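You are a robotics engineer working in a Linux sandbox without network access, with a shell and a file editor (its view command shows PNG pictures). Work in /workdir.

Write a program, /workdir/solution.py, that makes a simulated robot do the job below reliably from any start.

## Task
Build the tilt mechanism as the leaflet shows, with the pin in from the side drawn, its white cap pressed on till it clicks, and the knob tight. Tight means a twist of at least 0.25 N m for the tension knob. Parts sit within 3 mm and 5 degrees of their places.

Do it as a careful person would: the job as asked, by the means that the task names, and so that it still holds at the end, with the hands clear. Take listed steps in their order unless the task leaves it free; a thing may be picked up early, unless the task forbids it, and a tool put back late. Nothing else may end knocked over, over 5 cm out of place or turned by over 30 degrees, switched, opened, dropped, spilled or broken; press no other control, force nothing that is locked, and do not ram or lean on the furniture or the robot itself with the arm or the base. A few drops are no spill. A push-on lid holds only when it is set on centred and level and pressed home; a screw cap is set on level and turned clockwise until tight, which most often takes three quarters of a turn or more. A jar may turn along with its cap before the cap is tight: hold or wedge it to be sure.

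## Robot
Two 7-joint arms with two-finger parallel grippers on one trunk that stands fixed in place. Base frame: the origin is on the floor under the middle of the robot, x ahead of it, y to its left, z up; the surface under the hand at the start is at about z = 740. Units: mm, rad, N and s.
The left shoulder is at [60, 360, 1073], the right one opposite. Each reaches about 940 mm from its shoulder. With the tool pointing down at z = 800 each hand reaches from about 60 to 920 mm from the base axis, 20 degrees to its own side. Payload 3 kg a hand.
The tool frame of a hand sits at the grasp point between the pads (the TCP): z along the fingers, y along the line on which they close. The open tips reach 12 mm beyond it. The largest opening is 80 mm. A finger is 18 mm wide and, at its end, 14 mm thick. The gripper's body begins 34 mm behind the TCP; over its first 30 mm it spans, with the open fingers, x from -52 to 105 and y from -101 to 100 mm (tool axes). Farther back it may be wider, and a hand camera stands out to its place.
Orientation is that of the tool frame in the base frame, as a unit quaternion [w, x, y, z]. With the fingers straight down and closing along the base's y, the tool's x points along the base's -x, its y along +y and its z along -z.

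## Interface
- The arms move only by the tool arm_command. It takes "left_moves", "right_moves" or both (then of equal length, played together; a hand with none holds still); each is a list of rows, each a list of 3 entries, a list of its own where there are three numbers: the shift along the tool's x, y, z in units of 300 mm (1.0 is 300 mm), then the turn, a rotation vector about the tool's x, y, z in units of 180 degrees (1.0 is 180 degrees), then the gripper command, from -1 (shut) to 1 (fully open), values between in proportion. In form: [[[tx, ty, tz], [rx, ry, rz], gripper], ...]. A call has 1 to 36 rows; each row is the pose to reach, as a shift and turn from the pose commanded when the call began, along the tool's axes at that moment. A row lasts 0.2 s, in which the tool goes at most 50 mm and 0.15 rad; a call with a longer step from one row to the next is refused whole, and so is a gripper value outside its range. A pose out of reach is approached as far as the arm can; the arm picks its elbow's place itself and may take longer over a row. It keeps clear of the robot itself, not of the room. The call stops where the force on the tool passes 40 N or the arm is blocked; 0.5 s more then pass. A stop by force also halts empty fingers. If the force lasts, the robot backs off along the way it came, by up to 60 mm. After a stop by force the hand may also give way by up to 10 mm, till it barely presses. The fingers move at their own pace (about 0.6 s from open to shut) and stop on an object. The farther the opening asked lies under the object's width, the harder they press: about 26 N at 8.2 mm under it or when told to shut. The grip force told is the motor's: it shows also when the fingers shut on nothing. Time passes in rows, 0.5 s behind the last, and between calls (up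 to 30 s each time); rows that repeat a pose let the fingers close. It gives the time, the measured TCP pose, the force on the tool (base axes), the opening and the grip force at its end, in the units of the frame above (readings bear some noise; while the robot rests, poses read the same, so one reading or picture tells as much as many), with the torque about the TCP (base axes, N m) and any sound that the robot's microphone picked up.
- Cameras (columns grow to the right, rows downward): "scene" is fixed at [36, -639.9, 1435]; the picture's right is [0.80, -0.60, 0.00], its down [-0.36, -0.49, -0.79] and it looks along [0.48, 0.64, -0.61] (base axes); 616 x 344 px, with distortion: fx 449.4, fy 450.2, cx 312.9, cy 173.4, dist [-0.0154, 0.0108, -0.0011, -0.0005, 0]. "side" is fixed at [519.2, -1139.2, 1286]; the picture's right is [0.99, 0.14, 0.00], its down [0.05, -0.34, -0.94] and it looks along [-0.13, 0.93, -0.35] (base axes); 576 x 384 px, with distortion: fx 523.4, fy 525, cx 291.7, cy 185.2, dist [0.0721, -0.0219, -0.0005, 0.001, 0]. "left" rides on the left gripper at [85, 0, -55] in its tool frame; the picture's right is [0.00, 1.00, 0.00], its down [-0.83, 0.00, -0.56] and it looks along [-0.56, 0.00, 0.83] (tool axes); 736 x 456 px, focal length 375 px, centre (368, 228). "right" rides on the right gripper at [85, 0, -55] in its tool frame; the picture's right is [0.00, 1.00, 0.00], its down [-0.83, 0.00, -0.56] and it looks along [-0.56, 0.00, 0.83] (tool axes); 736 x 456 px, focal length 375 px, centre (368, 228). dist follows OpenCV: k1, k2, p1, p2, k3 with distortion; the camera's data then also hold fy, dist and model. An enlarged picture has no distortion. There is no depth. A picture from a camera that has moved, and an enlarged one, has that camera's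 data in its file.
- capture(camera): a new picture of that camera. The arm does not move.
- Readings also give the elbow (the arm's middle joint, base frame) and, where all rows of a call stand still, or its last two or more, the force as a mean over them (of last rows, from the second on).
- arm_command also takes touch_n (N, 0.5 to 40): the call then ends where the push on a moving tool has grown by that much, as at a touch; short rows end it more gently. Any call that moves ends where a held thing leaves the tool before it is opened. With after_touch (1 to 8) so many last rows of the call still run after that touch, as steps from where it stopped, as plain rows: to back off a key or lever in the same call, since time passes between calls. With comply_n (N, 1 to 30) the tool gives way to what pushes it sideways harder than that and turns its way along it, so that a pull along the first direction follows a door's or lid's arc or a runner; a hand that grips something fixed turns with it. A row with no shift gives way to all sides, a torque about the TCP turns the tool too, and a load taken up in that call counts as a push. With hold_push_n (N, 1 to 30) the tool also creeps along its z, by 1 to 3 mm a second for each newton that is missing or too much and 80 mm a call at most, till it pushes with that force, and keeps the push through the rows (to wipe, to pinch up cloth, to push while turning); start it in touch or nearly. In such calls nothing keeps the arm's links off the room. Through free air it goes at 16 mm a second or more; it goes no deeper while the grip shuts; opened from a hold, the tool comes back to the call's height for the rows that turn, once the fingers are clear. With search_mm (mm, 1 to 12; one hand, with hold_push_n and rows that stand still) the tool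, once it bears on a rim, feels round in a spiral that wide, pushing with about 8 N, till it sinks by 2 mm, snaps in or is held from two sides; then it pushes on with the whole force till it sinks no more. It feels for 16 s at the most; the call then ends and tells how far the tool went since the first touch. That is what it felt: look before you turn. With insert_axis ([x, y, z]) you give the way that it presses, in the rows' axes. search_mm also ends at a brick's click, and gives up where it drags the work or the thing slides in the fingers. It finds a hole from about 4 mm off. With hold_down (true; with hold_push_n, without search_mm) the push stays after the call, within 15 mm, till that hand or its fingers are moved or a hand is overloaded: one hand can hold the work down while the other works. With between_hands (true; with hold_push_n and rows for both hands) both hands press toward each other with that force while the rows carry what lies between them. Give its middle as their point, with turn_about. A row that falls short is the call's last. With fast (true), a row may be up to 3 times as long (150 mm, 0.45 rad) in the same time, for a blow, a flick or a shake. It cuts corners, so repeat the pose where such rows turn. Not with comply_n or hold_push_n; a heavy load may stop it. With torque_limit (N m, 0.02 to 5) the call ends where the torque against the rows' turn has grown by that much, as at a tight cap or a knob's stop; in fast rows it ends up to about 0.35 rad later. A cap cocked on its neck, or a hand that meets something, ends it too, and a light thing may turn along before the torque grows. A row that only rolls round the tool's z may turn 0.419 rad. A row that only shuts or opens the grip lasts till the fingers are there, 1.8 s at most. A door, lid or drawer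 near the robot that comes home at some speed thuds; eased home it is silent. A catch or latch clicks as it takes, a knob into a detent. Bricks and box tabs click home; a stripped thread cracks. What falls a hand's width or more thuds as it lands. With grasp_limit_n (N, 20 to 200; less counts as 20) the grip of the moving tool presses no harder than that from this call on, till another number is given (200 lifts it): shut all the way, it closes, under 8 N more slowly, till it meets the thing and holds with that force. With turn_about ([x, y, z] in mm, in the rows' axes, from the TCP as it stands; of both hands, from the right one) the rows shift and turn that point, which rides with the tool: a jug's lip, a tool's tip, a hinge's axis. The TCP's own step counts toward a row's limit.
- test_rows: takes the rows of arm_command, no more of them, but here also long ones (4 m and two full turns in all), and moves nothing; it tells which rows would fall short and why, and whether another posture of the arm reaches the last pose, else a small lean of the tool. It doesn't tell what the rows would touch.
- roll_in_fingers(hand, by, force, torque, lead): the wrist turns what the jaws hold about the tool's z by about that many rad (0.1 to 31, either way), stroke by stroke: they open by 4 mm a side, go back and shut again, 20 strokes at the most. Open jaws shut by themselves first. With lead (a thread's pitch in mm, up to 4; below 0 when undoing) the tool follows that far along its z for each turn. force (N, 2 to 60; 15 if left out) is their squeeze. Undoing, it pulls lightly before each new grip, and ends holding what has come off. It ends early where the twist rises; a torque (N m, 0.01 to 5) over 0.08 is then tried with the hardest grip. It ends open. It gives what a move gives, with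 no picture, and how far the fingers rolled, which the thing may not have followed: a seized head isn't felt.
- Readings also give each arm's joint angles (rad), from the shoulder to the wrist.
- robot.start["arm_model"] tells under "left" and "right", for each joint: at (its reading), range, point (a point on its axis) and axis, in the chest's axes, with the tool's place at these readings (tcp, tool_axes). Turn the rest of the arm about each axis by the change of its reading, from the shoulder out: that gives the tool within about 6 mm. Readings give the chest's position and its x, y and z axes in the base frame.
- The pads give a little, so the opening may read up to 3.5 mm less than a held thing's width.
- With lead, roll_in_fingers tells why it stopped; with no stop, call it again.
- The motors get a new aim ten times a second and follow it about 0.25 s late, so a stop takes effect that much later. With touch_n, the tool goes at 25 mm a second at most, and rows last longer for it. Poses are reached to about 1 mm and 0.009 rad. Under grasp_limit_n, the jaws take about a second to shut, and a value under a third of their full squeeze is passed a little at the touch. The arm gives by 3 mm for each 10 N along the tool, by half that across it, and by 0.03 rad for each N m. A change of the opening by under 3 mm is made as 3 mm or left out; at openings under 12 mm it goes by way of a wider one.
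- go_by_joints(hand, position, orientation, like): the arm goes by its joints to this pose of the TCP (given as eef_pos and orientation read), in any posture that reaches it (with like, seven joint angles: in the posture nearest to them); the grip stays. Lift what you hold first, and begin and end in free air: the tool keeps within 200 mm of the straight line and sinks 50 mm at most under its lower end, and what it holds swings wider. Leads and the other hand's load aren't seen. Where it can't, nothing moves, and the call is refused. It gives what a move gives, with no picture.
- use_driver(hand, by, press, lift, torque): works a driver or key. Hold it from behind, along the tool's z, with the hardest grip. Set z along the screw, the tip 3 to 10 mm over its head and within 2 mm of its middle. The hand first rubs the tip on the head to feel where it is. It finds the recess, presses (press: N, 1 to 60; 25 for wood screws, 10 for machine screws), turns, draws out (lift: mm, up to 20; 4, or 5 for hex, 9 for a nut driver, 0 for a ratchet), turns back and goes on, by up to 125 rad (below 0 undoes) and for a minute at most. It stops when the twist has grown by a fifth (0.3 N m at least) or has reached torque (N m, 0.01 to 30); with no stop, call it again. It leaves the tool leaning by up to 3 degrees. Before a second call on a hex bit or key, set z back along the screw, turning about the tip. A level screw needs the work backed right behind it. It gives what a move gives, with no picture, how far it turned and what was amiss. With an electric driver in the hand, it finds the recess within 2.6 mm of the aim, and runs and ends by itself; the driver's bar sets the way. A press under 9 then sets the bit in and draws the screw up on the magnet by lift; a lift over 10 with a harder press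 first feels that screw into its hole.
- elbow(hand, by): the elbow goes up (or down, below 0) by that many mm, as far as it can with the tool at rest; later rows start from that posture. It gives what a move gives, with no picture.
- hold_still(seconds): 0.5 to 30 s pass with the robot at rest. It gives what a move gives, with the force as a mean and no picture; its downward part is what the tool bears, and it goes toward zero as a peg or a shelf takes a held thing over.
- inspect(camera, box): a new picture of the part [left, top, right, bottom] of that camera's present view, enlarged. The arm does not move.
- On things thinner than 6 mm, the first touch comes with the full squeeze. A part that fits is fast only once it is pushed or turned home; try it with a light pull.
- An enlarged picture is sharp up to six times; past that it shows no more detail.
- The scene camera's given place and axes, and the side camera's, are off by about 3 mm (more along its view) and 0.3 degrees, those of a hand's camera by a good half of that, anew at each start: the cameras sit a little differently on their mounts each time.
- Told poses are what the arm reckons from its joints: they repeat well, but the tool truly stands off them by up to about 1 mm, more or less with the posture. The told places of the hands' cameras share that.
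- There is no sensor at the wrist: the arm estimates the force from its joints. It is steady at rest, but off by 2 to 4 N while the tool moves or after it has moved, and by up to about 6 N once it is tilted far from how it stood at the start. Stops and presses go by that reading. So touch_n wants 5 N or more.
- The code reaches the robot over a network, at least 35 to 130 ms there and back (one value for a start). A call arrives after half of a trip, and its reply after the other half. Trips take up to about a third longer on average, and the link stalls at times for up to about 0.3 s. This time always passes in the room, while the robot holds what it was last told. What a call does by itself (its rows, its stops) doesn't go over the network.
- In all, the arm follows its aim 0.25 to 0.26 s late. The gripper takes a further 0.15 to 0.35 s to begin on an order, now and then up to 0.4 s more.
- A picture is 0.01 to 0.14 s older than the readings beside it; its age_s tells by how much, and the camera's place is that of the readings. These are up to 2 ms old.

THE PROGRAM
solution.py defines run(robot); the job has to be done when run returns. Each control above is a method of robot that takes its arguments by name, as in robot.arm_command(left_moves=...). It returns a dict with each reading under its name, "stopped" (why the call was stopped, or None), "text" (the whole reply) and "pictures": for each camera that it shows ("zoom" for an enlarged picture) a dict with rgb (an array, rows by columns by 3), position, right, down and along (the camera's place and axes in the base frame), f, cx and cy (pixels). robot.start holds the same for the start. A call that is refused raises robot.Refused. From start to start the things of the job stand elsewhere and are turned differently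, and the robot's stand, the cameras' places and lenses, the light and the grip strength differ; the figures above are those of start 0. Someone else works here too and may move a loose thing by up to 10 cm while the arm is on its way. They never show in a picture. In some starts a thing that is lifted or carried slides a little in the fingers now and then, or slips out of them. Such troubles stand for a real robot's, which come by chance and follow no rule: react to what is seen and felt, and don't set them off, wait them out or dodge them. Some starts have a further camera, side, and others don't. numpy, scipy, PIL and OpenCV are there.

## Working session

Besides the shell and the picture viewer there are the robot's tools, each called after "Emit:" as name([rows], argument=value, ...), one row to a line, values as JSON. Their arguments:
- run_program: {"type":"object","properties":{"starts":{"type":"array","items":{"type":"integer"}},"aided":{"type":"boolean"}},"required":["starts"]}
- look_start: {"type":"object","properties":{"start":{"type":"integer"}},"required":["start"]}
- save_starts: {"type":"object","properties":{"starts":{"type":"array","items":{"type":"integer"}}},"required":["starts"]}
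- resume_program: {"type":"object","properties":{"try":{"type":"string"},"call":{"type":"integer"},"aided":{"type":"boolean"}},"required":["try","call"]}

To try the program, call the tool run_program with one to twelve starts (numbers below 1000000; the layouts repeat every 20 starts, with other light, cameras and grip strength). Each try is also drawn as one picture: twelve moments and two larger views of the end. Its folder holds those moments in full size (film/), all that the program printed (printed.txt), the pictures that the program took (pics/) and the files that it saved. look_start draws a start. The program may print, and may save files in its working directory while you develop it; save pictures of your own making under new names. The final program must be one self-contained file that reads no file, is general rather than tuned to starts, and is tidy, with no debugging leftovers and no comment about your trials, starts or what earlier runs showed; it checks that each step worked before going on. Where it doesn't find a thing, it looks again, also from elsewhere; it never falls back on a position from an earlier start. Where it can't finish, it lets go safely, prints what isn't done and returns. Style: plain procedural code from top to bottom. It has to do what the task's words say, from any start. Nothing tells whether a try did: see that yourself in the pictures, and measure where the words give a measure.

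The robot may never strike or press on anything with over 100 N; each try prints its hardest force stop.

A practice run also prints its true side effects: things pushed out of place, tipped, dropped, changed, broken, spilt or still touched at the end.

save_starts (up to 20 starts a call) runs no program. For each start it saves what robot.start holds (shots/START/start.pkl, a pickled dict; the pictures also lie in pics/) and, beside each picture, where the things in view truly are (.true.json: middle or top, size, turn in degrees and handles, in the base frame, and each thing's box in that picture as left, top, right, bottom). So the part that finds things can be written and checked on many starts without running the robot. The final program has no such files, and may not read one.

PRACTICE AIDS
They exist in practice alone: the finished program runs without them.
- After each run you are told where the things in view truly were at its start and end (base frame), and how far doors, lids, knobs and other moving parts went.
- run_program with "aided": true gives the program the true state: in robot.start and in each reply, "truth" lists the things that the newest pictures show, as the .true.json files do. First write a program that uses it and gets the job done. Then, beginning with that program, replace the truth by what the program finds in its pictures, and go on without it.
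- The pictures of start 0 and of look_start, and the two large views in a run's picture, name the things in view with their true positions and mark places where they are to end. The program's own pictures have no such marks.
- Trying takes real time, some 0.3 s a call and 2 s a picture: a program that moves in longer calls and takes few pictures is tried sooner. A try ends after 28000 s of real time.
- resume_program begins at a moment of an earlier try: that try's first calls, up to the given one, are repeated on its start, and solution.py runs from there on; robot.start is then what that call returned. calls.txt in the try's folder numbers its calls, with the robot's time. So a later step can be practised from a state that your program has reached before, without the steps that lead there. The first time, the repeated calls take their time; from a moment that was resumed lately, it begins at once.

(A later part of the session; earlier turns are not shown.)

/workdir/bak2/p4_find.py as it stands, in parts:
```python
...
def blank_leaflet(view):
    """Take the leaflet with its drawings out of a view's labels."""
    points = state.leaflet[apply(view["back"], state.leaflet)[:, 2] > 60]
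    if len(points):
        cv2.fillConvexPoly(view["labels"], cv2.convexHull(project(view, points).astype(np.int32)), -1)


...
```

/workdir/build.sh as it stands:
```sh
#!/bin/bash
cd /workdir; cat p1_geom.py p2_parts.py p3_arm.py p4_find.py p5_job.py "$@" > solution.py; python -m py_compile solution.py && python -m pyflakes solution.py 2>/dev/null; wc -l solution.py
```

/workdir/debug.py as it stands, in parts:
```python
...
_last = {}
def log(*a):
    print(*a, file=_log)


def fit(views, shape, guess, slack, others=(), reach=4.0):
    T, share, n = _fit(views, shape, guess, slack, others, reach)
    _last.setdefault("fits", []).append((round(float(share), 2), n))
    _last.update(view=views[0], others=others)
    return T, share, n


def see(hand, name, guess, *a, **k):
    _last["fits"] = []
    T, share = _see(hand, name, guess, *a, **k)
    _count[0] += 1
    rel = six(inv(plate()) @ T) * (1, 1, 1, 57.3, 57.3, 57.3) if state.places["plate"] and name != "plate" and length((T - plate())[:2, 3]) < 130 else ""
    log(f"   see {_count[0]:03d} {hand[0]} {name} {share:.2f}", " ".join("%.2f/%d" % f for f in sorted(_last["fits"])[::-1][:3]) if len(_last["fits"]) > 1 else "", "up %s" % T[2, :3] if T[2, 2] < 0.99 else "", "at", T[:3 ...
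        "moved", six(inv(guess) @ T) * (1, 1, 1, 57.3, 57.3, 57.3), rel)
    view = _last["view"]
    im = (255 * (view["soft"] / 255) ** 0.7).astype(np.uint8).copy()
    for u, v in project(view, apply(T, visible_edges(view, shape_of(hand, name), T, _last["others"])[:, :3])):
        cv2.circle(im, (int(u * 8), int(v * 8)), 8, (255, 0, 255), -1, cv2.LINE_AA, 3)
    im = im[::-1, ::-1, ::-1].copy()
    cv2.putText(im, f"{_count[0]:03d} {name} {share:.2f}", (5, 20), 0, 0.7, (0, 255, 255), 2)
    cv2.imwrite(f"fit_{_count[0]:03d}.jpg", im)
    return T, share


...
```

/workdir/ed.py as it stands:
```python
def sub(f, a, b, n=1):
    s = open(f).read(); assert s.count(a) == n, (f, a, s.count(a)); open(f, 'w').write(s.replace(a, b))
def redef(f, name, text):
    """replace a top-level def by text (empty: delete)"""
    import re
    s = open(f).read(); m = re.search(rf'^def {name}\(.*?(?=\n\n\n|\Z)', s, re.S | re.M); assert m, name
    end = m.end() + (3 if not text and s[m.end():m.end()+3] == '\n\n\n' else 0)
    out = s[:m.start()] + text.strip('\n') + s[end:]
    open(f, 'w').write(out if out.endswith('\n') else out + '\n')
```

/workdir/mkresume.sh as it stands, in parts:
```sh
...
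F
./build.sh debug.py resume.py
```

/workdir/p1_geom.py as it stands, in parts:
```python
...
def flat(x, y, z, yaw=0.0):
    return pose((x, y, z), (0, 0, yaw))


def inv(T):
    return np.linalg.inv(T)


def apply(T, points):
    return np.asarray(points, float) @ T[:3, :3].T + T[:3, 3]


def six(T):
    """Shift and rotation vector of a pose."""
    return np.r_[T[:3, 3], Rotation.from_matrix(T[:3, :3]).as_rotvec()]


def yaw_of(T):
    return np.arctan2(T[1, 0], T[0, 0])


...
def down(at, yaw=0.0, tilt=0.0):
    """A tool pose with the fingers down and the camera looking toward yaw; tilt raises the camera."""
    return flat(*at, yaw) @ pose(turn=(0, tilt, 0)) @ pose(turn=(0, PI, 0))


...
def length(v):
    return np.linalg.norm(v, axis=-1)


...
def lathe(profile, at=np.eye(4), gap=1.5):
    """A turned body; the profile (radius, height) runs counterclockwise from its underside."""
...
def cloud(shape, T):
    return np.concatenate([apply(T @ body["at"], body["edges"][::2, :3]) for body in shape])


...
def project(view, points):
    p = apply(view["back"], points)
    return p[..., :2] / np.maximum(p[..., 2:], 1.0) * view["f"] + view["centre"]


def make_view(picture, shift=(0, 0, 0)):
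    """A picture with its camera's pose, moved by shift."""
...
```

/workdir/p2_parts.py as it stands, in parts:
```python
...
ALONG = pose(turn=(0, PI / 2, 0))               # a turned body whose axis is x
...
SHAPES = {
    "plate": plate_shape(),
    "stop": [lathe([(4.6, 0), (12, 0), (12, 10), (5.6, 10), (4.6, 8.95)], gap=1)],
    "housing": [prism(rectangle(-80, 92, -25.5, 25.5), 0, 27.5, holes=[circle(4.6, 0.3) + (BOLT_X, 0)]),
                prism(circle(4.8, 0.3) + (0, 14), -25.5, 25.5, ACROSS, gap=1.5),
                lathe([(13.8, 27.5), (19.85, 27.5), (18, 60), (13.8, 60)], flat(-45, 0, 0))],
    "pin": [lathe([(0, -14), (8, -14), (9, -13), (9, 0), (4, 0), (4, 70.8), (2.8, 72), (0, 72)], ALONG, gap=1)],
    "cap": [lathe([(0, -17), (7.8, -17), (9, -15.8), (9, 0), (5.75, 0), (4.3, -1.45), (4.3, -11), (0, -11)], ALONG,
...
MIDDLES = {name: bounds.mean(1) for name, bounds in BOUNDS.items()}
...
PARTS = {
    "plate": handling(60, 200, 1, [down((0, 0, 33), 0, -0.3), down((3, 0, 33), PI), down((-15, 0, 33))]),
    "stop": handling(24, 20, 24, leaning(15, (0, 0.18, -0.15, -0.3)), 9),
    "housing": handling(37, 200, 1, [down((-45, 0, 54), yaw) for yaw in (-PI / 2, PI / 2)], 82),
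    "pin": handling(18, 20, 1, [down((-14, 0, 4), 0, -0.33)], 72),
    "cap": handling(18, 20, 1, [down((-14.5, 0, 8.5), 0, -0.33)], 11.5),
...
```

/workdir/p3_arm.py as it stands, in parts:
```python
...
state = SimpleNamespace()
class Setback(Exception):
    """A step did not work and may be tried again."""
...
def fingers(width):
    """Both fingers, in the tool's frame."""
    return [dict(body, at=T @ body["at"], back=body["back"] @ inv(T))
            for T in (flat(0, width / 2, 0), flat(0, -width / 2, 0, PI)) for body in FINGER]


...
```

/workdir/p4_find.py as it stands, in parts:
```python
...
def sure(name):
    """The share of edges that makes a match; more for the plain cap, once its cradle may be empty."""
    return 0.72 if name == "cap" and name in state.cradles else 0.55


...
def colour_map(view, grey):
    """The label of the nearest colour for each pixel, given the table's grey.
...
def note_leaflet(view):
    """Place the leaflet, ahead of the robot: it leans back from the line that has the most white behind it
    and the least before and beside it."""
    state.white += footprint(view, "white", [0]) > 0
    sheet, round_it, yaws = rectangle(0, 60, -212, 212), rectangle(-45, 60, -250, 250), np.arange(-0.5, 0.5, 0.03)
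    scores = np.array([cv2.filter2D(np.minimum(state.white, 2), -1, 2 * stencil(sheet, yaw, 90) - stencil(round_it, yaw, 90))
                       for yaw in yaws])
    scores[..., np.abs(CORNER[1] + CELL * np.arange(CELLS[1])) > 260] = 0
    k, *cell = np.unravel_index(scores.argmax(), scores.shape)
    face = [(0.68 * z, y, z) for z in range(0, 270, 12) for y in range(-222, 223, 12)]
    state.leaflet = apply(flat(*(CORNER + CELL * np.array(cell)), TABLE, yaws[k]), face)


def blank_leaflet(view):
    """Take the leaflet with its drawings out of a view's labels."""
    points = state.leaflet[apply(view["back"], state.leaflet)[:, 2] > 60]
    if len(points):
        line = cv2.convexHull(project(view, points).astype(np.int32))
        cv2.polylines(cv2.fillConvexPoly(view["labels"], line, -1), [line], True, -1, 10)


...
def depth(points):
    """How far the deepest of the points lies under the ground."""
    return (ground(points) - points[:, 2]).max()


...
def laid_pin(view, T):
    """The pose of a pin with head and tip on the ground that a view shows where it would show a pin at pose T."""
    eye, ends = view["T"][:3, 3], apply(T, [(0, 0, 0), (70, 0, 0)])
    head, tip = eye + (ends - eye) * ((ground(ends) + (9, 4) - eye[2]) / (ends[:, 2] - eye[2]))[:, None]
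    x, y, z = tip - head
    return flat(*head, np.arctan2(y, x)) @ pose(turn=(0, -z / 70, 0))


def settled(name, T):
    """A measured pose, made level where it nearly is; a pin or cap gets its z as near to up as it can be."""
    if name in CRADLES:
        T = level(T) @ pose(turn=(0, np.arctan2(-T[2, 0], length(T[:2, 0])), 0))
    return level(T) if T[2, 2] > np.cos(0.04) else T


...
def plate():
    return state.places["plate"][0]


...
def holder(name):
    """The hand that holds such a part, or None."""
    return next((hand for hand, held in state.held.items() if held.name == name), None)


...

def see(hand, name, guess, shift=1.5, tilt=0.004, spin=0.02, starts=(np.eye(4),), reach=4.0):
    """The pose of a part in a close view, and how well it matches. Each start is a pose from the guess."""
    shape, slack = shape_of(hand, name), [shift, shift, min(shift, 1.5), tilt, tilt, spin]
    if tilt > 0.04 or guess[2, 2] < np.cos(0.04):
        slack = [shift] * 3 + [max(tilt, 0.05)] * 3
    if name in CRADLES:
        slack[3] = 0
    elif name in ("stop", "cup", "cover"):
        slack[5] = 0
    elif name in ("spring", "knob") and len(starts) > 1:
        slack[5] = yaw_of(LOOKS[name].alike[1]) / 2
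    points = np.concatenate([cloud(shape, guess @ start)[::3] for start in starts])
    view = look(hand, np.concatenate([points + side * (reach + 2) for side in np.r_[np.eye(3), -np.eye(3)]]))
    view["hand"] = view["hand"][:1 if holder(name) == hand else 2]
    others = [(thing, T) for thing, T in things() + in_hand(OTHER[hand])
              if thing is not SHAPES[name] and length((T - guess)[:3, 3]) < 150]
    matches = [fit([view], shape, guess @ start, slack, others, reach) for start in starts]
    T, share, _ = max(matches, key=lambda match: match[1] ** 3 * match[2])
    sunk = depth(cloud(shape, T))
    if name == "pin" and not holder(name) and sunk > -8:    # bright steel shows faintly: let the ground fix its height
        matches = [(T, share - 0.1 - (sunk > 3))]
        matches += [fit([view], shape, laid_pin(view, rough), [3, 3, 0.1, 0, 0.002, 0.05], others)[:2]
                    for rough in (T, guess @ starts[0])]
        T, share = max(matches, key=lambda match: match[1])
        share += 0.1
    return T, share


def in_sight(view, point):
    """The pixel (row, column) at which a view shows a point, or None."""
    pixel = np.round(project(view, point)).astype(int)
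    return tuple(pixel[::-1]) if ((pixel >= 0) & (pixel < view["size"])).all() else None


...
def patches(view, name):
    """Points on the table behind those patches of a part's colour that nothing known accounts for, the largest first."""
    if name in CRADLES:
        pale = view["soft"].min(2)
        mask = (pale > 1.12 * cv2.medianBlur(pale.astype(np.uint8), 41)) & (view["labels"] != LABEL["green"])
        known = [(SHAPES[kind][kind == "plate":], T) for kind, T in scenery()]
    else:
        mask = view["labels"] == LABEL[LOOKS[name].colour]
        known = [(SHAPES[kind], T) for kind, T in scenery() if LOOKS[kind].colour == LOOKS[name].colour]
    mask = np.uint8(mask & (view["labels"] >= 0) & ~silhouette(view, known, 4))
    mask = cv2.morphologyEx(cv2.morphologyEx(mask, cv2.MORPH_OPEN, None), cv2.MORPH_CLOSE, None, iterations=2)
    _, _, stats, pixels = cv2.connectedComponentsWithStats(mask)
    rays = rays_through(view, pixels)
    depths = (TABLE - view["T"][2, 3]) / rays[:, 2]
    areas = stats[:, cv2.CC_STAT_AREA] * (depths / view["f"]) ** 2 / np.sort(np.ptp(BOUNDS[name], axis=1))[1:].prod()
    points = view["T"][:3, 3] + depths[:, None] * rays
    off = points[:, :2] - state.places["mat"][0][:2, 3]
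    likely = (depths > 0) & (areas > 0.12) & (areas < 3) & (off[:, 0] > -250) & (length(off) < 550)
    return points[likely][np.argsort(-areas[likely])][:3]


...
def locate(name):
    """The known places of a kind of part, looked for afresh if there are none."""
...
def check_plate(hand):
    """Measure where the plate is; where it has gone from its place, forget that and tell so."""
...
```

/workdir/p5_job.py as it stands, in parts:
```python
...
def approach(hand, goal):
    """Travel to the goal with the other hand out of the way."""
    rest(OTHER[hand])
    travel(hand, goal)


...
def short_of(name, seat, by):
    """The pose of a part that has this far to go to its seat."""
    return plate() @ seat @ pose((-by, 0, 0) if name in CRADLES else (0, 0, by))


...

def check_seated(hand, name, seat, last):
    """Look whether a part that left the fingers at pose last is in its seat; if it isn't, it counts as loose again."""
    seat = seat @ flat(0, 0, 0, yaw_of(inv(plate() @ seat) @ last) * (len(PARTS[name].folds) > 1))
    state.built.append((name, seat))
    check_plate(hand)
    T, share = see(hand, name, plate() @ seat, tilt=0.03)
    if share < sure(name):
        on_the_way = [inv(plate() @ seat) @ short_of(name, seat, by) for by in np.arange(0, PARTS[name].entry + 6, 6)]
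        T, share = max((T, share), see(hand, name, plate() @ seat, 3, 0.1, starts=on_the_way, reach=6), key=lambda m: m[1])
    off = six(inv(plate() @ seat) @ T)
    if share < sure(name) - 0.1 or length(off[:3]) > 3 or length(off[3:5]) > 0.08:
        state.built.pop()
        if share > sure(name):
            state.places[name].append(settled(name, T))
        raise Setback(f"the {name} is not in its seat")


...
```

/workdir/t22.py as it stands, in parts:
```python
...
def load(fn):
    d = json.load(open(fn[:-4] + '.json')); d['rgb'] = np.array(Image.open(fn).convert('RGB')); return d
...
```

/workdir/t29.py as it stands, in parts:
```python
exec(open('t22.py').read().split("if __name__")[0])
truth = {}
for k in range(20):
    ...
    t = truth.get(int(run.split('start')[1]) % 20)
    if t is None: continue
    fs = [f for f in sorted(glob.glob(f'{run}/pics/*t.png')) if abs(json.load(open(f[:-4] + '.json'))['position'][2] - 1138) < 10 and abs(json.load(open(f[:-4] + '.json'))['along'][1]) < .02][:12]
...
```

```bash
cd /workdir && sed -i 's/    state.white += footprint(view, "white", \[0\]) > 0/    state.white += (footprint(view, "white", [0]) > 0) | (footprint(view, "dark", [0]) > 0)/' p4_find.py && sed -i "s/if t is None: continue/if t is None: t = dict(c=[0,0,0], y=-90.0)/" t29.py && python t29.py | awk '{print substr($0,1,30) "..." substr($0, 59)}'
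```

```text
030_start301   -6   -1  -3 |  ... |   -3    1  -1 |   -3    1  -1 |   -3    1  -1
030_start303  940   70  18 |  ... |  339   -1   1 |  929   -2   6 |  929   -2   6
030_start304   -4   -7  -1 |  ... |   -1    2  -1 |   -1   -5   1 |   -1   -4  -1
030_start305  935   21  -5 |  ... |  941   78  -6 |  941   78  -6 |  938   75  -8
030_start307 1042 -124  25 | 1... | 1002   60  -3 |  339    5   1 | 1001   69  -5
030_start308  947   51   9 |  ... |  947   42   9 |  947   33   9 |  947   33   9
030_start309  869  -29   7 |  ... |  866  -21   9 |  869  -21   9 |  869  -21   9
030_start310  452  273   9 |  ... |  449  273   9 |  336    5  -1 |  993   71   1
030_start311   -4   -1  -0 |  ... |   -4   -4  -0 |   -7   -1   1 |   -7   -1   1
030_start312  960  130   4 |  ... |  336    2  -1 |  960  103   4 |  963  100   4
031_start41    3   73   1 |   ...|   -0    1  -1 |   -0    1  -1 |   -0    1  -1
031_start44    2   -8   1 |   ...|    2   -1  -1 |    2   -1  -1 |    2   -1  -1
031_start45  938   69  -8 |  9...|  938   75  -6 |  938   75  -6 |  935   69  -8
031_start49  872  -32   7 |  8...|  866  -21   9 |  869  -20   7 |  869  -21   9
032_start313  -10  157   3 |  ... | -618    5  -4 |   -3    5  -1 |   -3    8  -1
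032_start314   -1   42   0 |  ... | -613 -108  -1 |   -1    3  -1 |   -1    3  -1
032_start315   29  147   2 |  ... | -536  -74  14 |   -1    3   2 |   -4    0   2
032_start316  724 -179  18 |  ... |  339   11   1 |  974  -87  -8 |  971  -87  -8
032_start317    5   80   0 |  ... |   -1    8   0 |   -1    2   0 |   -1    5   0
032_start318    8  140   0 |  ... | -588  -59   4 |   -4    8   0 |   -4    8   0
032_start319  941  240  -8 |  ... |  926  162  -8 |  926  162  -8 |  926  162  -8
032_start320   -1   64   1 |  ... |   -1    1   1 |   -1   10  -1 |   -1    7  -1
032_start322  807  225 -20 |  ... |  339    5   1 |  339    5   1 | 1001   78  -5
032_start326   -1   12   1 |  ... |   -4   -3   1 |   -4   -3   1 |   -4    0   1
032_start333   -6  137  -1 | -... | -360 -159 -23 |   -0   -4  -1 |   -3    8  -1
032_start334   -1   36   0 |  ... |    2    9   0 |   -1    9   0 |   -1    9   0
033_start314   -1   42   0 |  ... | -613 -111  -1 |   -1    6  -1 |   -1    3  -1
033_start340   -1   58   2 |  ... |   -1   10   1 |   -1    7   1 |   -4   10   1
033_start341   -0   -5  -1 |  ... |   -0    4  -1 |   -0    4  -1 |   -3    4  -1
033_start342  815  218 -27 |  ... |  339    8  -1 |  998   75  -8 |  995   75  -8
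033_start343  929    1   6 |  ... |  929   -2   6 |  929   -2   6 |  929   -2   6
033_start345  941  120  -8 |  ... |  339    2   1 |  938   78  -6 |  935   75  -8
033_start346    6   26   4 |  ... |   11   63   1 |   11   63   1 |   11   63   1
033_start348  944   39   9 |  ... |  339    5   1 |  947   30   9 |  947   30   9
033_start352  772   22  18 |  ... |  963  103   4 |  963  106   4 |  960  103   4
033_start355   29  141   2 |  ... | -536  -68  14 |   -1    6   2 |   -1    6   2
033_start357    2   86   0 |  ... | -586  -41   2 |   -4    2   0 |   -4    2   0
033_start359  929  198  -8 |  ... |  336    8   1 |  923  165  -8 |  923  165  -8
035_start342  815  218 -27 |  ... |  336    5  -1 |  995   75  -8 |  995   75  -8
035_start343  929    1   6 |  ... |  929   -2   6 |  929   -2   6 |  929   -2   6
035_start346    6   26   4 |  ... |   11   63   1 |   11   63   1 |   11   63   1
035_start348  944   39   9 |  ... |  339    2   1 |  944   36   9 |  944   33   9
035_start355   29  141   2 |  ... | -536  -74  12 |   -1    6   2 |   -1    6   2
035_start359  929  198  -8 |  ... |  339    2   1 |  923  165  -8 |  923  162  -8
```

```bash
cd /workdir && sed -i 's/    state.white += (footprint(view, "white", \[0\]) > 0) | (footprint(view, "dark", \[0\]) > 0)/    state.white += footprint(view, "white", [0]) > 0/' p4_find.py && sed -i 's/^truth = {}/truth = {}; COLOURS["white"] = eval(sys.argv[1])/' t29.py && (python t29.py "(0.04,-0.04,0.5)" > /tmp/a.txt & python t29.py "(0.03,-0.03,0.33)" > /tmp/b.txt; wait; paste <(awk -F'|' '{print substr($1,1,13) $2 "|" $6}' /tmp/a.txt) <(awk -F'|' '{print "   " $2 "|" $6}' /tmp/b.txt))
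```

```text
030_start301    -3    1  -1 |   -3    1  -1	      -3    1  -1 |   -3    1  -1
030_start303   929   -8   6 |  929   -2   6	     929   -8   6 |  929   -8   6
030_start304    -1   -1  -1 |   -1   -4  -1	      -4   -1  -1 |   -1   -4  -1
030_start305   941   78  -5 |  938   75  -6	     941   84  -6 |  938   75  -6
030_start307  1002   60  -3 | 1002   60  -3	    1002   60  -3 |  998   60  -5
030_start308   947   39   9 |  947   27   9	     947   36   9 |  947   27   9
030_start309   866  -24   9 |  869  -21   9	     866  -27   9 |  805  -17 -11
030_start310   993  167   2 |  993   65   1	     993  167   2 |  993   65   1
030_start311    -4   -4  -2 |   -4    2  -0	      -4   -1  -0 |   -4    2  -0
030_start312   960  106   4 |  960  103   4	     962  109   6 |  962  106   6
031_start41     -0   -5  -1 |   -3   -2  -1	      -0   -5  -1 |   -3   -2  -1
031_start44      2   -4  -1 |   -1   -1  -1	      -1   -4  -1 |    2    2  -1
031_start45    935   66  -8 |  935   66  -8	     938   69  -6 |  938   75  -6
031_start49    866  -27   9 |  869  -24   9	     866  -24   9 |  869  -24   9
032_start313    -3    2  -1 |   -3    2  -1	      -0   -1  -1 |   -0   -1  -1
032_start314    -1    9   0 |   -4    3  -1	      -1    9   0 |   -4    3  -1
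032_start315    -4   -3   2 |   -4    0   2	      -4    0   2 |   -4    0   2
032_start316   971  -90  -8 |  971  -87  -8	     971  -90  -8 |  971  -87  -8
032_start317    -1    8   0 |   -1    2   0	      -1    8   0 |   -4   -1   0
032_start318    -4    5   0 |   -4    5   0	      -4    5   0 |   -4    8   0
032_start319   929  159  -8 |  926  162  -8	     926  156  -8 |  926  162  -8
032_start320    -1    4   1 |   -1    4   1	      -1    1   1 |   -1    1   1
032_start322   966   95  -1 | 1001   84  -5	     934   76  18 |  902   39  -8
032_start326    -1    6   1 |   -4    0   1	      -4    0   1 |   -4    0   1
032_start333    -0   -4  -1 |   -0   -4  -1	      -0   -4  -1 |   -0   -4  -1
032_start334    -1    9   0 |   -1    9   0	      -1    9   0 |   -1    9   0
033_start314    -1    9   0 |   -4    3  -1	      -1    9   0 |   -4    3  -1
033_start340    -1    7   1 |   -4    7   1	      -4   61   1 |   -4    4   1
033_start341    -3   -2  -1 |   -3   -2  -1	      -3   -2  -1 |   -3   -2  -1
033_start342   966   92  -1 |  995   81  -8	     966   92  -1 |  998   81  -8
033_start343   929   -5   6 |  929   -5   6	     929   -8   6 |  929   -8   6
033_start345   938   78  -6 |  935   72  -8	     935   75  -6 |  935   72  -8
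033_start346     2   15   1 |   -1    6   1	      -1   12   1 |   -4    6   1
033_start348   944   39   9 |  947   27   9	     944   36   9 |  947   27   9
033_start352   963  100   4 |  960  100   4	     960  103   4 |  960  100   4
033_start355    29  144   2 |  -16  -63   2	      32  150   2 |  -13  -60   2
033_start357    -4    2   0 |   -4   -1   0	      -4    2   0 |   -4    2   0
033_start359   932  225  -8 |  923  165  -8	     932  225  -8 |  923  165  -8
035_start342   966   92  -1 |  992   81  -8	     966   92  -1 |  998   78  -8
035_start343   929   -5   6 |  929   -5   6	     929   -8   6 |  929   -8   6
035_start346     2   15   1 |   -1    3   1	      -1   12   1 |   -4    6   1
035_start348   944   39   9 |  944   30   9	     944   39   9 |  947   30   9
035_start355    29  141   2 |  -16  -63   2	      32  150   2 |  -13  -63   2
035_start359   932  222  -8 |  923  162  -8	     932  228  -8 |  923  165  -8
```

```bash
cd /workdir && cat > t30.py <<'EOF'
# collect whole views that show a fallen pin / cap, with its pose as finally picked
exec(open('t22.py').read().split("if __name__")[0])
data = []
for run in sorted(glob.glob('runs/03[45]_*')):
    num = lambda f: int(f.split('/')[-1].split('_')[0])
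    zooms = sorted(glob.glob(f'{run}/pics/*_zoom.png'), key=num); L = open(f'{run}/log.txt').read()
    sts = sorted(glob.glob(f'{run}/state_*.pkl'), key=lambda s: int(s.split('_')[-1][:-4]))
    for chunk in L.split('##### INJECT')[1:]:
        name = re.match(r" \['(\w+)", chunk)[1]; call_no = int(re.search(r'\[(\d+) t=', chunk)[1])
        chunk = re.split(r'G20|\'grasp_limit_n\': 20\}', chunk)[0]
        sees = re.findall(r'see (\d+) (\w) (\w+) ([\d.]+).*?(?:up \[([^]]*)\])? at \[([^]]*)\] yaw ([-\d.]+)', chunk)
        good = [s for s in sees if s[2] == name and float(s[3]) > 0.7]
        if not sees or (not good and '346' not in run): continue
        if run == 'runs/035_start346': at = np.array([650, 193, 747.]); last = 90
        elif not good: continue
        else:
            g = good[-1]; last = int(g[0]); T = flat(*np.array(g[5].split(), float), np.radians(float(g[6]))); at = apply(T, MIDDLES[name] * (not g[4] or name == 'pin'))
        lo, hi = num(zooms[int(sees[0][0]) - 2]), num(zooms[last - 1])
        st = next((s for s in sts if int(s.split('_')[-1][:-4]) > call_no), sts[-1])
        views = [f for f in sorted(glob.glob(f'{run}/pics/*t.png'), key=num) if lo < num(f) < hi]
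        data.append((run, st, name, at, views[:14])); print(run[5:], name, at.round(), len(views))
pickle.dump(data, open('fallen.pkl', 'wb'))
EOF
python t30.py
```

```text
034_start342 pin [624. 340. 749.] 3
034_start342 pin [645. 426. 764.] 2
034_start342 pin [645. 426. 764.] 6
034_start342 pin [645. 424. 764.] 3
034_start342 cap [571.  -5. 749.] 3
034_start343 pin [489. 136. 749.] 3
034_start346 pin [458. 203. 761.] 5
034_start346 pin [472. 121. 749.] 5
034_start346 pin [445. 225. 764.] 9
034_start346 cap [ 370. -148.  752.] 5
034_start346 cap [ 408. -181.  740.] 5
034_start346 cap [ 839. -312.  749.] 3
034_start348 pin [640. 221. 740.] 1
034_start348 pin [603. 277. 765.] 2
034_start348 pin [645. 203. 748.] 6
034_start348 pin [594. 270. 764.] 4
034_start355 pin [573. 203. 749.] 3
034_start355 pin [572. 193. 749.] 3
034_start355 pin [577. 192. 749.] 12
034_start355 pin [545. 335. 778.] 3
034_start355 cap [ 497. -106.  749.] 3
034_start355 cap [517. -80. 750.] 4
034_start359 pin [612. 353. 758.] 9
034_start359 pin [590. 377. 761.] 14
034_start359 pin [596. 425. 764.] 2
034_start359 pin [596. 424. 764.] 2
034_start359 cap [546. -18. 749.] 3
034_start359 cap [475.  66. 757.] 4
034_start359 cap [802.  14. 750.] 9
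035_start342 pin [644. 369. 760.] 3
035_start342 pin [676. 425. 760.] 3
035_start342 pin [646. 423. 766.] 24
035_start343 pin [702. 209. 749.] 3
035_start343 pin [689. 238. 749.] 3
035_start343 pin [594. 335. 753.] 65
035_start346 pin [650. 193. 747.] 12
035_start348 pin [596. 274. 764.] 48
035_start355 pin [373. 295. 749.] 21
035_start355 pin [624. 224. 749.] 3
035_start355 pin [543. 323. 763.] 24
035_start359 pin [596. 432. 776.] 5
035_start359 pin [595. 414. 770.] 4
035_start359 pin [593. 372. 760.] 3
035_start359 pin [601. 322. 749.] 3
035_start359 cap [596.  21. 748.] 3
035_start359 cap [663.  15. 749.] 3
035_start359 cap [673.  -7. 749.] 4
035_start359 cap [544. -20. 749.] 3
```

```bash
cd /workdir && cat > t31.py <<'EOF'
exec(open('t22.py').read().split("if __name__")[0])
if len(sys.argv) > 1: exec(open(sys.argv[1]).read())
tot = np.zeros(4)
for run, st, name, at, views in pickle.load(open('fallen.pkl', 'rb')):
    vars(state).update(pickle.load(open(st, 'rb'))); state.places[name] = []; out = ''
    state.built = [b for b in state.built if b[0] != name and (name, b[0]) != ('pin', 'cap')]
    mat = state.places['mat'][0]
    # leaflet from the old foot points
    state.white = np.clip(state.white, 0, 9); v0 = None
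    for fn in views:
        hand = 'left' if 'left' in fn else 'right'
        v = make_view(load(fn)); Tl = v['T'] @ inv(state.cameras[hand].mount); v['hand'] = [(fingers(80), Tl)]
        v['labels'] = colour_map(v, state.grey[hand])
        if v0 is None: v0 = 1; note_leaflet(v)
        blank_leaflet(v); px = in_sight(v, at)
        if Tl[2, 3] < 1000 and len(out) > 8: continue
        P = patches(v, name); vis = px and v['labels'][px] >= 0 and min(px) > 10
        hit = [k for k, p in enumerate(P) if length(project(v, p) - project(v, at)) * length(v['T'][:3, 3] - at) / v['f'] < (45 if name == 'pin' else 15)]
        out += ('%s/%d ' % (hit[0] if hit else 'X', len(P))) if vis else '-/%d ' % len(P)
        tot += (bool(vis), bool(vis and hit), len(P) - len(hit), 1)
    print(run[5:], name, at.round(), out)
print(tot)
EOF
python t31.py
```

```text
034_start342 pin [624. 340. 749.] 0/2 -/0 0/1 
034_start342 pin [645. 426. 764.] 0/1 -/0 
034_start342 pin [645. 426. 764.] 0/1 -/0 0/1 
034_start342 pin [645. 424. 764.] 0/1 -/1 0/1 
034_start342 cap [571.  -5. 749.] 0/3 0/3 0/3 
034_start343 pin [489. 136. 749.] 0/2 0/1 -/1 
034_start346 pin [458. 203. 761.] 0/1 -/1 0/2 -/2 
034_start346 pin [472. 121. 749.] 0/2 X/1 0/1 X/1 
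034_start346 pin [445. 225. 764.] 0/2 -/1 0/1 0/1 -/1 
034_start346 cap [ 370. -148.  752.] -/3 -/2 0/3 0/3 
034_start346 cap [ 408. -181.  740.] -/3 -/2 X/3 0/3 
034_start346 cap [ 839. -312.  749.] -/3 1/2 2/3 
034_start348 pin [640. 221. 740.] 0/3 
034_start348 pin [603. 277. 765.] 0/2 -/0 
034_start348 pin [645. 203. 748.] 0/3 0/1 X/1 X/0 0/2 -/0 
034_start348 pin [594. 270. 764.] 0/3 -/0 0/1 
034_start355 pin [573. 203. 749.] 0/2 -/1 0/1 
034_start355 pin [572. 193. 749.] 0/2 -/2 0/1 
034_start355 pin [577. 192. 749.] 0/2 -/2 0/1 0/2 -/1 0/2 -/2 0/2 -/1 
034_start355 pin [545. 335. 778.] 0/1 -/1 0/1 
034_start355 cap [ 497. -106.  749.] 0/3 X/3 X/3 
034_start355 cap [517. -80. 750.] -/3 0/3 -/3 
034_start359 pin [612. 353. 758.] 0/3 -/0 -/0 -/2 0/2 -/2 0/3 -/1 
034_start359 pin [590. 377. 761.] 0/3 -/0 0/1 0/3 -/0 0/3 -/0 
034_start359 pin [596. 425. 764.] 0/2 -/0 
034_start359 pin [596. 424. 764.] 0/2 -/0 
034_start359 cap [546. -18. 749.] 1/3 0/3 0/3 
034_start359 cap [475.  66. 757.] 1/3 0/3 1/2 
034_start359 cap [802.  14. 750.] -/3 -/3 -/3 -/3 -/3 -/3 
035_start342 pin [644. 369. 760.] 0/2 -/0 0/1 
035_start342 pin [676. 425. 760.] 0/2 -/0 0/1 
035_start342 pin [646. 423. 766.] 0/1 -/0 0/1 -/0 0/1 -/1 0/1 -/0 0/1 -/1 0/1 -/0 0/1 -/0 
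035_start343 pin [702. 209. 749.] 0/2 0/1 1/3 
035_start343 pin [689. 238. 749.] 0/2 -/0 0/1 
035_start343 pin [594. 335. 753.] 0/1 -/0 X/0 -/0 0/1 -/0 0/3 -/0 0/1 -/0 X/0 -/0 0/1 -/0 
035_start346 pin [650. 193. 747.] 0/1 1/2 X/0 X/0 0/1 -/0 1/2 -/2 X/1 -/0 0/2 
035_start348 pin [596. 274. 764.] 0/2 -/0 0/2 -/0 0/3 -/0 0/2 -/0 0/3 -/0 0/2 -/0 
035_start355 pin [373. 295. 749.] -/2 -/1 0/3 -/0 -/3 -/3 -/1 -/2 -/1 -/2 0/3 -/0 -/3 
035_start355 pin [624. 224. 749.] 0/3 -/1 0/1 
035_start355 pin [543. 323. 763.] 0/1 -/1 0/1 -/1 0/1 -/1 0/1 -/1 0/1 -/1 0/1 -/1 0/1 -/1 
035_start359 pin [596. 432. 776.] 0/2 -/0 -/1 -/2 
035_start359 pin [595. 414. 770.] 0/2 -/0 0/1 
035_start359 pin [593. 372. 760.] 0/3 -/0 0/1 
035_start359 pin [601. 322. 749.] 0/3 -/0 0/1 
035_start359 cap [596.  21. 748.] 2/3 0/3 0/3 
035_start359 cap [663.  15. 749.] 0/3 0/3 0/3 
035_start359 cap [673.  -7. 749.] 0/3 0/3 X/3 
035_start359 cap [544. -20. 749.] 0/3 0/3 0/3 
[133. 120. 215. 226.]
```

```bash
cd /workdir && python - <<'EOF'
from ed import *
sub('p4_find.py', '''        line = cv2.convexHull(project(view, points).astype(np.int32))
        cv2.polylines(cv2.fillConvexPoly(view["labels"], line, -1), [line], True, -1, 10)
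''', '''        cv2.fillConvexPoly(view["labels"], cv2.convexHull(project(view, points).astype(np.int32)), -1)
''')
sub('p4_find.py', 'range(-222, 223, 12)', 'range(-228, 229, 12)')
sub('p4_find.py', 'return points[likely][np.argsort(-areas[likely])][:3]', 'return points[likely][np.argsort(-areas[likely])][:4]')
sub('p2_parts.py', '''[lathe([(0, -14), (8, -14), (9, -13), (9, 0), (4, 0), (4, 70.8), (2.8, 72), (0, 72)], ALONG, gap=1)],''',
'''[lathe([(0, -14), (8, -14), (9, -13), (9, 0), (0, 0)], ALONG, gap=1),
            lathe([(0, 0), (4, 0), (4, 70.8), (2.8, 72), (0, 72)], ALONG, gap=1)],''')
sub('p4_find.py', '''    sunk = depth(cloud(shape, T))
    if name == "pin" and not holder(name) and sunk > -8:    # bright steel shows faintly: let the ground fix its height
        matches = [(T, share - 0.1 - (sunk > 3))]
        matches += [fit([view], shape, laid_pin(view, rough), [3, 3, 0.1, 0, 0.002, 0.05], others)[:2]
                    for rough in (T, guess @ starts[0])]
        T, share = max(matches, key=lambda match: match[1])
        share += 0.1
    return T, share
''', '''    return refit_pin(view, T, share, guess @ starts[0], others) if name == "pin" and not holder(name) else (T, share)
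''')
sub('p4_find.py', '''def see(hand, name,''', '''def refit_pin(view, T, share, guess, others):
    """Bright steel shows faintly, so let the ground fix the height of a pin that lies on it.
    Any two lines look like its shaft, so its head has to match as well."""
    shape = SHAPES["pin"]
    sunk = depth(cloud(shape, T))
    if sunk > -8:
        laid = [fit([view], shape, laid_pin(view, rough), [3, 3, 0.1, 0, 0.002, 0.05], others) for rough in (T, guess)]
        T, share = max([(T, share - (sunk > 3))] + [(at, part + 0.1) for at, part, _ in laid], key=lambda m: m[1])
    _, head_share, count = fit([view], shape[:1], T, np.zeros(6), others, 1)
    return T, min(share, head_share + 0.15) if count > 60 else share


def see(hand, name,''')
redef('p5_job.py', 'check_seated', '''
def see_seated(hand, name, seat):
    """The pose of a part that should be in its seat or on the way in, and how well it matches."""
    try:
        check_plate(hand)
    except Setback:
        approach(hand, locate("plate")[0] @ down(seat[:3, 3] + (0, 0, 70)))
        check_plate(hand)
    T, share = see(hand, name, plate() @ seat, tilt=0.03)
    if share > sure(name):
        return T, share
    on_the_way = [inv(plate() @ seat) @ short_of(name, seat, by) for by in np.arange(0, PARTS[name].entry + 6, 6)]
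    return max((T, share), see(hand, name, plate() @ seat, 3, 0.1, starts=on_the_way, reach=6), key=lambda m: m[1])


def check_seated(hand, name, seat, last):
    """Look whether a part that left the fingers at pose last is in its seat; if it isn't, it counts as loose again."""
    seat = seat @ flat(0, 0, 0, yaw_of(inv(plate() @ seat) @ last) * (len(PARTS[name].folds) > 1))
    state.built.append((name, seat))
    try:
        T, share = see_seated(hand, name, seat)
    finally:
        state.built.pop()
    off = six(inv(plate() @ seat) @ T)
    if share < sure(name) - 0.1 or length(off[:3]) > 3 or length(off[3:5]) > 0.08:
        if share > sure(name):
            state.places[name].append(settled(name, T))
        raise Setback(f"the {name} is not in its seat")
    state.built.append((name, seat))
''')
sub('debug.py', '''    _last.setdefault("fits", []).append((round(float(share), 2), n))
''', '''    _last.setdefault("fits", []).append((round(float(share), 2), n))
    if len(shape) == 1 and shape[0] is SHAPES["pin"][0]:
        _last["head"] = " head %.2f/%d" % _last["fits"].pop()
''')
sub('debug.py', '''    _last["fits"] = []
''', '''    _last["fits"], _last["head"] = [], ""
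''')
sub('debug.py', '''(1, 1, 1, 57.3, 57.3, 57.3), rel)''', '''(1, 1, 1, 57.3, 57.3, 57.3), rel, _last["head"])''')
EOF
grep -h "see.* l pin" runs/033_start34[0-3]/log.txt | cut -c1-120 | head -30
./build.sh debug.py inject.py stress.py && for i in 1 2 3 4 5 6; do echo "pin*4*0.4 cap*3*0.4 stop=7"; done > inject.txt
```

```text
   see 002 l pin 0.78 0.78/319 0.52/308  at [443.44 382.09 768.99] yaw -89.6 moved [  65.09    3.56   -1.01   -0.11   -0
   see 054 l pin 0.92 0.92/308 0.45/311  at [443.83 380.78 769.45] yaw -89.6 moved [ 1.31  0.39  0.46  0.   -0.06  0.01]
   see 055 l pin 0.92   at [443.86 380.95 770.08] yaw -89.6 moved [-0.17  0.03  0.62 -0.   -0.1  -0.01] 
   see 057 l pin 0.96   at [488.4 152.3 778.2] yaw -89.1 moved [ 0.15  0.02 -0.07  0.   -0.19  0.48] [ -0.5  113.72  34.
   see 063 l pin 0.94   at [488.32  68.02 769.96] yaw -90.0 moved [ 0.26 -0.34 -1.06  0.    0.2  -0.07] [ -0.34  29.74  
   see 003 l pin 0.80 0.80/318 0.50/312  at [544.56 431.46 767.74] yaw -89.9 moved [  66.46    1.44   -2.26   -0.19   -0
   see 047 l pin 0.86 0.86/308 0.44/311  at [544.48 430.69 769.72] yaw -90.0 moved [ 0.77 -0.08  1.98 -0.    0.06 -0.11]
   see 048 l pin 0.89   at [544.66 430.26 770.11] yaw -90.1 moved [ 0.43  0.19  0.39  0.    0.05 -0.06] 
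   see 050 l pin 0.96   at [605.39 195.2  771.8 ] yaw -90.6 moved [ 0.37  0.06 -0.4  -0.    0.54 -0.36] [  1.21 113.81  
   see 055 l pin 0.94   at [605.56 194.87 769.27] yaw -91.0 moved [-0.27  0.56 -1.76  0.   -1.81 -0.4 ] [  0.66 113.32  
   see 061 l pin 0.91   at [603.52 111.23 770.36] yaw -90.3 moved [ 0.32 -0.29 -0.84  0.    0.35  0.12] [ -0.29  29.68  
   see 003 l pin 0.76 0.76/323 0.39/320  at [645.1  482.91 769.63] yaw -90.1 moved [ 63.91  -0.1   -0.37  -0.16   0.   1
   see 048 l pin 0.86 0.86/308 0.44/308  at [645.09 481.58 769.1 ] yaw -89.9 moved [ 1.33 -0.01 -0.54 -0.   -0.13  0.15]
   see 049 l pin 0.87   at [645.25 481.51 770.15] yaw -90.0 moved [ 0.07  0.16  1.05 -0.   -0.12 -0.05] 
   see 051 l pin 0.93   at [631.31 196.04 772.76] yaw -90.6 moved [ 0.25  0.64 -0.27 -0.   -0.36 -0.67] [  0.95 113.7   
   see 057 l pin 0.85   at [630.59 112.29 769.92] yaw -90.3 moved [ 0.15  0.16 -0.97  0.    0.23 -0.2 ] [  0.16  29.85  
   see 002 l pin 0.73 0.73/320 0.42/306  at [591.79 382.44 767.49] yaw -89.7 moved [  65.44   -0.79   -2.51    0.21   -0
   see 044 l pin 0.87 0.87/308 0.40/311  at [593.32 381.22 769.38] yaw -89.7 moved [ 1.23  1.52  1.89  0.    0.06 -0.03]
   see 045 l pin 0.89   at [593.74 380.99 769.74] yaw -89.7 moved [ 0.24  0.42  0.36 -0.    0.08 -0.05] 
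   see 047 l pin 0.89   at [630.75 152.65 772.78] yaw -90.2 moved [ 0.53 -0.29  0.12  0.   -0.11  0.42] [ -0.52 114.06  
   see 053 l pin 0.90   at [629.91  68.3  769.97] yaw -90.3 moved [ 0.12 -0.22 -0.82  0.    0.35  0.31] [ -0.22  29.88  
1878 solution.py
```

Emit:
run_program(starts=[342,343,346,348,355,360], aided=true)

```text
start 342: the program ran to its end; ended at 845 s after 616 calls; force stops 0; side effects: none; picture: runs/036_start342/film.png
truly, at the start (base frame, mm): seat plate middle [726.0, 155.0, 791.0], turned 139.0 degrees; rubber stop middle [497.0, 99.0, 745.0], turned -119.0 degrees; rubber stop middle [481.0, 187.0, 745.0], turned 85.0 degrees; rocker housing middle [532.0, 461.0, 770.0], turned 89.0 degrees; pivot pin middle [644.0, 452.0, 770.0], turned 0.0 degrees; spring cup middle [588.0, -168.0, 745.0], turned 51.0 degrees; tilt spring middle [660.0, -127.0, 760.0], turned 156.0 degrees; spring cover middle [772.0, -203.0, 753.0], turned 126.0 degrees; pin cap middle [557.0, -40.0, 769.0], turned 180.0 degrees; tension knob middle [750.0, -59.0, 754.0], turned 34.0 degrees
truly, at the end (base frame, mm): seat plate middle [630.0, 83.0, 791.0], turned -90.0 degrees; rubber stop middle [565.0, 83.0, 752.0], turned -163.0 degrees; rubber stop middle [709.0, 83.0, 752.0], turned 163.0 degrees; rocker housing middle [636.0, 83.0, 787.0], turned -89.0 degrees; pivot pin middle [630.0, 84.0, 770.0], turned 1.0 degrees; spring cup middle [588.0, -168.0, 745.0], turned 51.0 degrees; tilt spring middle [660.0, -127.0, 760.0], turned 156.0 degrees; spring cover middle [772.0, -203.0, 753.0], turned 126.0 degrees; pin cap middle [631.0, 43.0, 770.0], turned -179.0 degrees; tension knob middle [750.0, -59.0, 754.0], turned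 34.0 degrees
INJECT pin*4*0.4 cap*3*0.4 stop=7
the cap: the left hand falls short
The tilt mechanism is built.

start 343: the program ran to its end; ended at 989 s after 769 calls; force stops 1, the hardest at 40 N; side effects: none; picture: runs/036_start343/film.png
truly, at the start (base frame, mm): seat plate middle [585.0, 72.0, 791.0], turned -1.0 degrees; rubber stop middle [474.0, 87.0, 745.0], turned -68.0 degrees; rubber stop middle [499.0, 256.0, 745.0], turned 161.0 degrees; rocker housing middle [713.0, 360.0, 770.0], turned -150.0 degrees; pivot pin middle [594.0, 352.0, 770.0], turned 0.0 degrees; spring cup middle [594.0, -132.0, 745.0], turned -74.0 degrees; tilt spring middle [688.0, -101.0, 760.0], turned 147.0 degrees; spring cover middle [718.0, -166.0, 753.0], turned 88.0 degrees; pin cap middle [507.0, -140.0, 769.0], turned 180.0 degrees; tension knob middle [585.0, -239.0, 754.0], turned 11.0 degrees; leaflet middle [932.0, -4.0, 873.0], turned -85.0 degrees
truly, at the end (base frame, mm): seat plate middle [630.0, 40.0, 791.0], turned -90.0 degrees; rubber stop middle [564.0, 40.0, 752.0], turned -82.0 degrees; rubber stop middle [709.0, 40.0, 752.0], turned -138.0 degrees; rocker housing middle [636.0, 41.0, 787.0], turned -90.0 degrees; pivot pin middle [630.0, 41.0, 770.0], turned 0.0 degrees; spring cup middle [594.0, -132.0, 745.0], turned -74.0 degrees; tilt spring middle [688.0, -101.0, 760.0], turned 147.0 degrees; spring cover middle [718.0, -166.0, 753.0], turned 88.0 degrees; pin cap middle [630.0, 0.0, 770.0], turned -180.0 degrees; tension knob middle [585.0, -239.0, 754.0], turned 11.0 degrees
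INJECT pin*4*0.4 cap*3*0.4 stop=7
the pin: the fingers met something beside the pin
the pin: the pin has slipped out of the fingers
the pin: the fingers missed the pin
The tilt mechanism is built.

start 346: the program ran to its end; ended at 752 s after 579 calls; force stops 0; side effects: none; picture: runs/036_start346/film.png
truly, at the start (base frame, mm): seat plate middle [421.0, -86.0, 791.0], turned -122.0 degrees; rubber stop middle [531.0, 292.0, 745.0], turned -7.0 degrees; rubber stop middle [372.0, 167.0, 745.0], turned -29.0 degrees; rocker housing middle [495.0, 132.0, 770.0], turned -105.0 degrees; pivot pin middle [444.0, 252.0, 770.0], turned 0.0 degrees; spring cup middle [509.0, -306.0, 745.0], turned -158.0 degrees; tilt spring middle [310.0, -278.0, 760.0], turned 174.0 degrees; spring cover middle [602.0, -218.0, 753.0], turned -93.0 degrees; pin cap middle [357.0, -240.0, 769.0], turned 180.0 degrees; tension knob middle [497.0, -385.0, 754.0], turned -140.0 degrees; leaflet middle [782.0, -44.0, 873.0], turned -102.0 degrees
truly, at the end (base frame, mm): seat plate middle [489.0, -60.0, 791.0], turned -90.0 degrees; rubber stop middle [568.0, -60.0, 752.0], turned 40.0 degrees; rubber stop middle [423.0, -61.0, 752.0], turned 30.0 degrees; rocker housing middle [496.0, -60.0, 787.0], turned -90.0 degrees; pivot pin middle [489.0, -59.0, 770.0], turned -180.0 degrees; spring cup middle [509.0, -306.0, 745.0], turned -158.0 degrees; tilt spring middle [310.0, -278.0, 760.0], turned 174.0 degrees; spring cover middle [602.0, -218.0, 753.0], turned -93.0 degrees; pin cap middle [489.0, -100.0, 770.0], turned -180.0 degrees; tension knob middle [497.0, -385.0, 754.0], turned -140.0 degrees; masking tape middle [825.0, -490.0, 752.0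], turned -90.0 degrees; folding rule middle [845.0, 360.0, 757.0], turned -80.0 degrees
INJECT pin*4*0.4 cap*3*0.4 stop=7
The tilt mechanism is built.

start 348: the program ran to its end; ended at 721 s after 553 calls; force stops 0; side effects: none; picture: runs/036_start348/film.png
truly, at the start (base frame, mm): seat plate middle [615.0, -64.0, 791.0], turned -91.0 degrees; rubber stop middle [656.0, 132.0, 745.0], turned 69.0 degrees; rubber stop middle [502.0, 380.0, 745.0], turned 138.0 degrees; rocker housing middle [665.0, 266.0, 770.0], turned -9.0 degrees; pivot pin middle [594.0, 302.0, 770.0], turned 0.0 degrees; spring cup middle [448.0, -138.0, 745.0], turned -108.0 degrees; tilt spring middle [590.0, -326.0, 760.0], turned 7.0 degrees; spring cover middle [877.0, -308.0, 753.0], turned -106.0 degrees; pin cap middle [507.0, -190.0, 769.0], turned 180.0 degrees; tension knob middle [645.0, -205.0, 754.0], turned -85.0 degrees
truly, at the end (base frame, mm): seat plate middle [642.0, -11.0, 791.0], turned -90.0 degrees; rubber stop middle [721.0, -12.0, 752.0], turned 174.0 degrees; rubber stop middle [576.0, -11.0, 752.0], turned 108.0 degrees; rocker housing middle [648.0, -10.0, 787.0], turned -90.0 degrees; pivot pin middle [642.0, -10.0, 770.0], turned 0.0 degrees; spring cup middle [448.0, -138.0, 745.0], turned -108.0 degrees; tilt spring middle [590.0, -326.0, 760.0], turned 7.0 degrees; spring cover middle [877.0, -308.0, 753.0], turned -106.0 degrees; pin cap middle [641.0, -51.0, 770.0], turned 0.0 degrees; tension knob middle [645.0, -205.0, 754.0], turned -85.0 degrees
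INJECT pin*4*0.4 cap*3*0.4 stop=7
the pin: the pin has slipped out of the fingers
The tilt mechanism is built.

start 355: the program ran to its end; ended at 734 s after 584 calls; force stops 0; side effects: none; picture: runs/036_start355/film.png
truly, at the start (base frame, mm): seat plate middle [609.0, -99.0, 790.0], turned -88.0 degrees; rubber stop middle [481.0, 330.0, 745.0], turned 54.0 degrees; rubber stop middle [711.0, 337.0, 745.0], turned -24.0 degrees; rocker housing middle [433.0, 207.0, 770.0], turned -24.0 degrees; pivot pin middle [544.0, 352.0, 770.0], turned 0.0 degrees; spring cup middle [428.0, -301.0, 745.0], turned 161.0 degrees; tilt spring middle [396.0, -156.0, 760.0], turned -42.0 degrees; spring cover middle [680.0, -250.0, 753.0], turned 26.0 degrees; pin cap middle [457.0, -140.0, 769.0], turned 180.0 degrees; tension knob middle [506.0, -296.0, 754.0], turned 176.0 degrees; masking tape middle [925.0, -390.0, 752.0], turned -90.0 degrees
truly, at the end (base frame, mm): seat plate middle [588.0, 41.0, 791.0], turned -90.0 degrees; rubber stop middle [666.0, 41.0, 752.0], turned 20.0 degrees; rubber stop middle [521.0, 40.0, 752.0], turned -54.0 degrees; rocker housing middle [594.0, 41.0, 787.0], turned -90.0 degrees; pivot pin middle [588.0, 42.0, 770.0], turned -180.0 degrees; spring cup middle [428.0, -301.0, 745.0], turned 161.0 degrees; tilt spring middle [396.0, -156.0, 760.0], turned -42.0 degrees; spring cover middle [680.0, -250.0, 753.0], turned 26.0 degrees; pin cap middle [588.0, 1.0, 770.0], turned 0.0 degrees; tension knob middle [506.0, -296.0, 754.0], turned 176.0 degrees
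INJECT pin*4*0.4 cap*3*0.4 stop=7
The tilt mechanism is built.

start 360: the program ran to its end; ended at 757 s after 576 calls; force stops 0; side effects: none; picture: runs/036_start360/film.png
truly, at the start (base frame, mm): seat plate middle [492.0, 1.0, 791.0], turned -99.0 degrees; rubber stop middle [307.0, -68.0, 745.0], turned 96.0 degrees; rubber stop middle [265.0, 106.0, 745.0], turned 160.0 degrees; rocker housing middle [405.0, 204.0, 770.0], turned 107.0 degrees; pivot pin middle [445.0, 352.0, 770.0], turned 0.0 degrees; spring cup middle [404.0, -213.0, 745.0], turned 73.0 degrees; tilt spring middle [482.0, -213.0, 760.0], turned 103.0 degrees; spring cover middle [559.0, -184.0, 753.0], turned -147.0 degrees; pin cap middle [357.0, -140.0, 769.0], turned 180.0 degrees; tension knob middle [453.0, -303.0, 754.0], turned 151.0 degrees; leaflet middle [733.0, 51.0, 873.0], turned -90.0 degrees; masking tape middle [825.0, -390.0, 752.0], turned -90.0 degrees
truly, at the end (base frame, mm): seat plate middle [489.0, 42.0, 791.0], turned -90.0 degrees; rubber stop middle [423.0, 42.0, 752.0], turned 98.0 degrees; rubber stop middle [568.0, 41.0, 752.0], turned 44.0 degrees; rocker housing middle [494.0, 42.0, 787.0], turned -90.0 degrees; pivot pin middle [488.0, 43.0, 770.0], turned 180.0 degrees; spring cup middle [404.0, -213.0, 745.0], turned 73.0 degrees; tilt spring middle [482.0, -213.0, 760.0], turned 103.0 degrees; spring cover middle [559.0, -184.0, 753.0], turned -147.0 degrees; pin cap middle [488.0, 2.0, 770.0], turned 180.0 degrees; tension knob middle [453.0, -303.0, 754.0], turned 151.0 degrees; masking tape middle [825.0, -390.0, 752.0], turned -90.0 degrees; folding rule middle [845.0, 460.0, 757.0], turned -80.0 degrees
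INJECT pin*4*0.4 cap*3*0.4 stop=7
The tilt mechanism is built.
```

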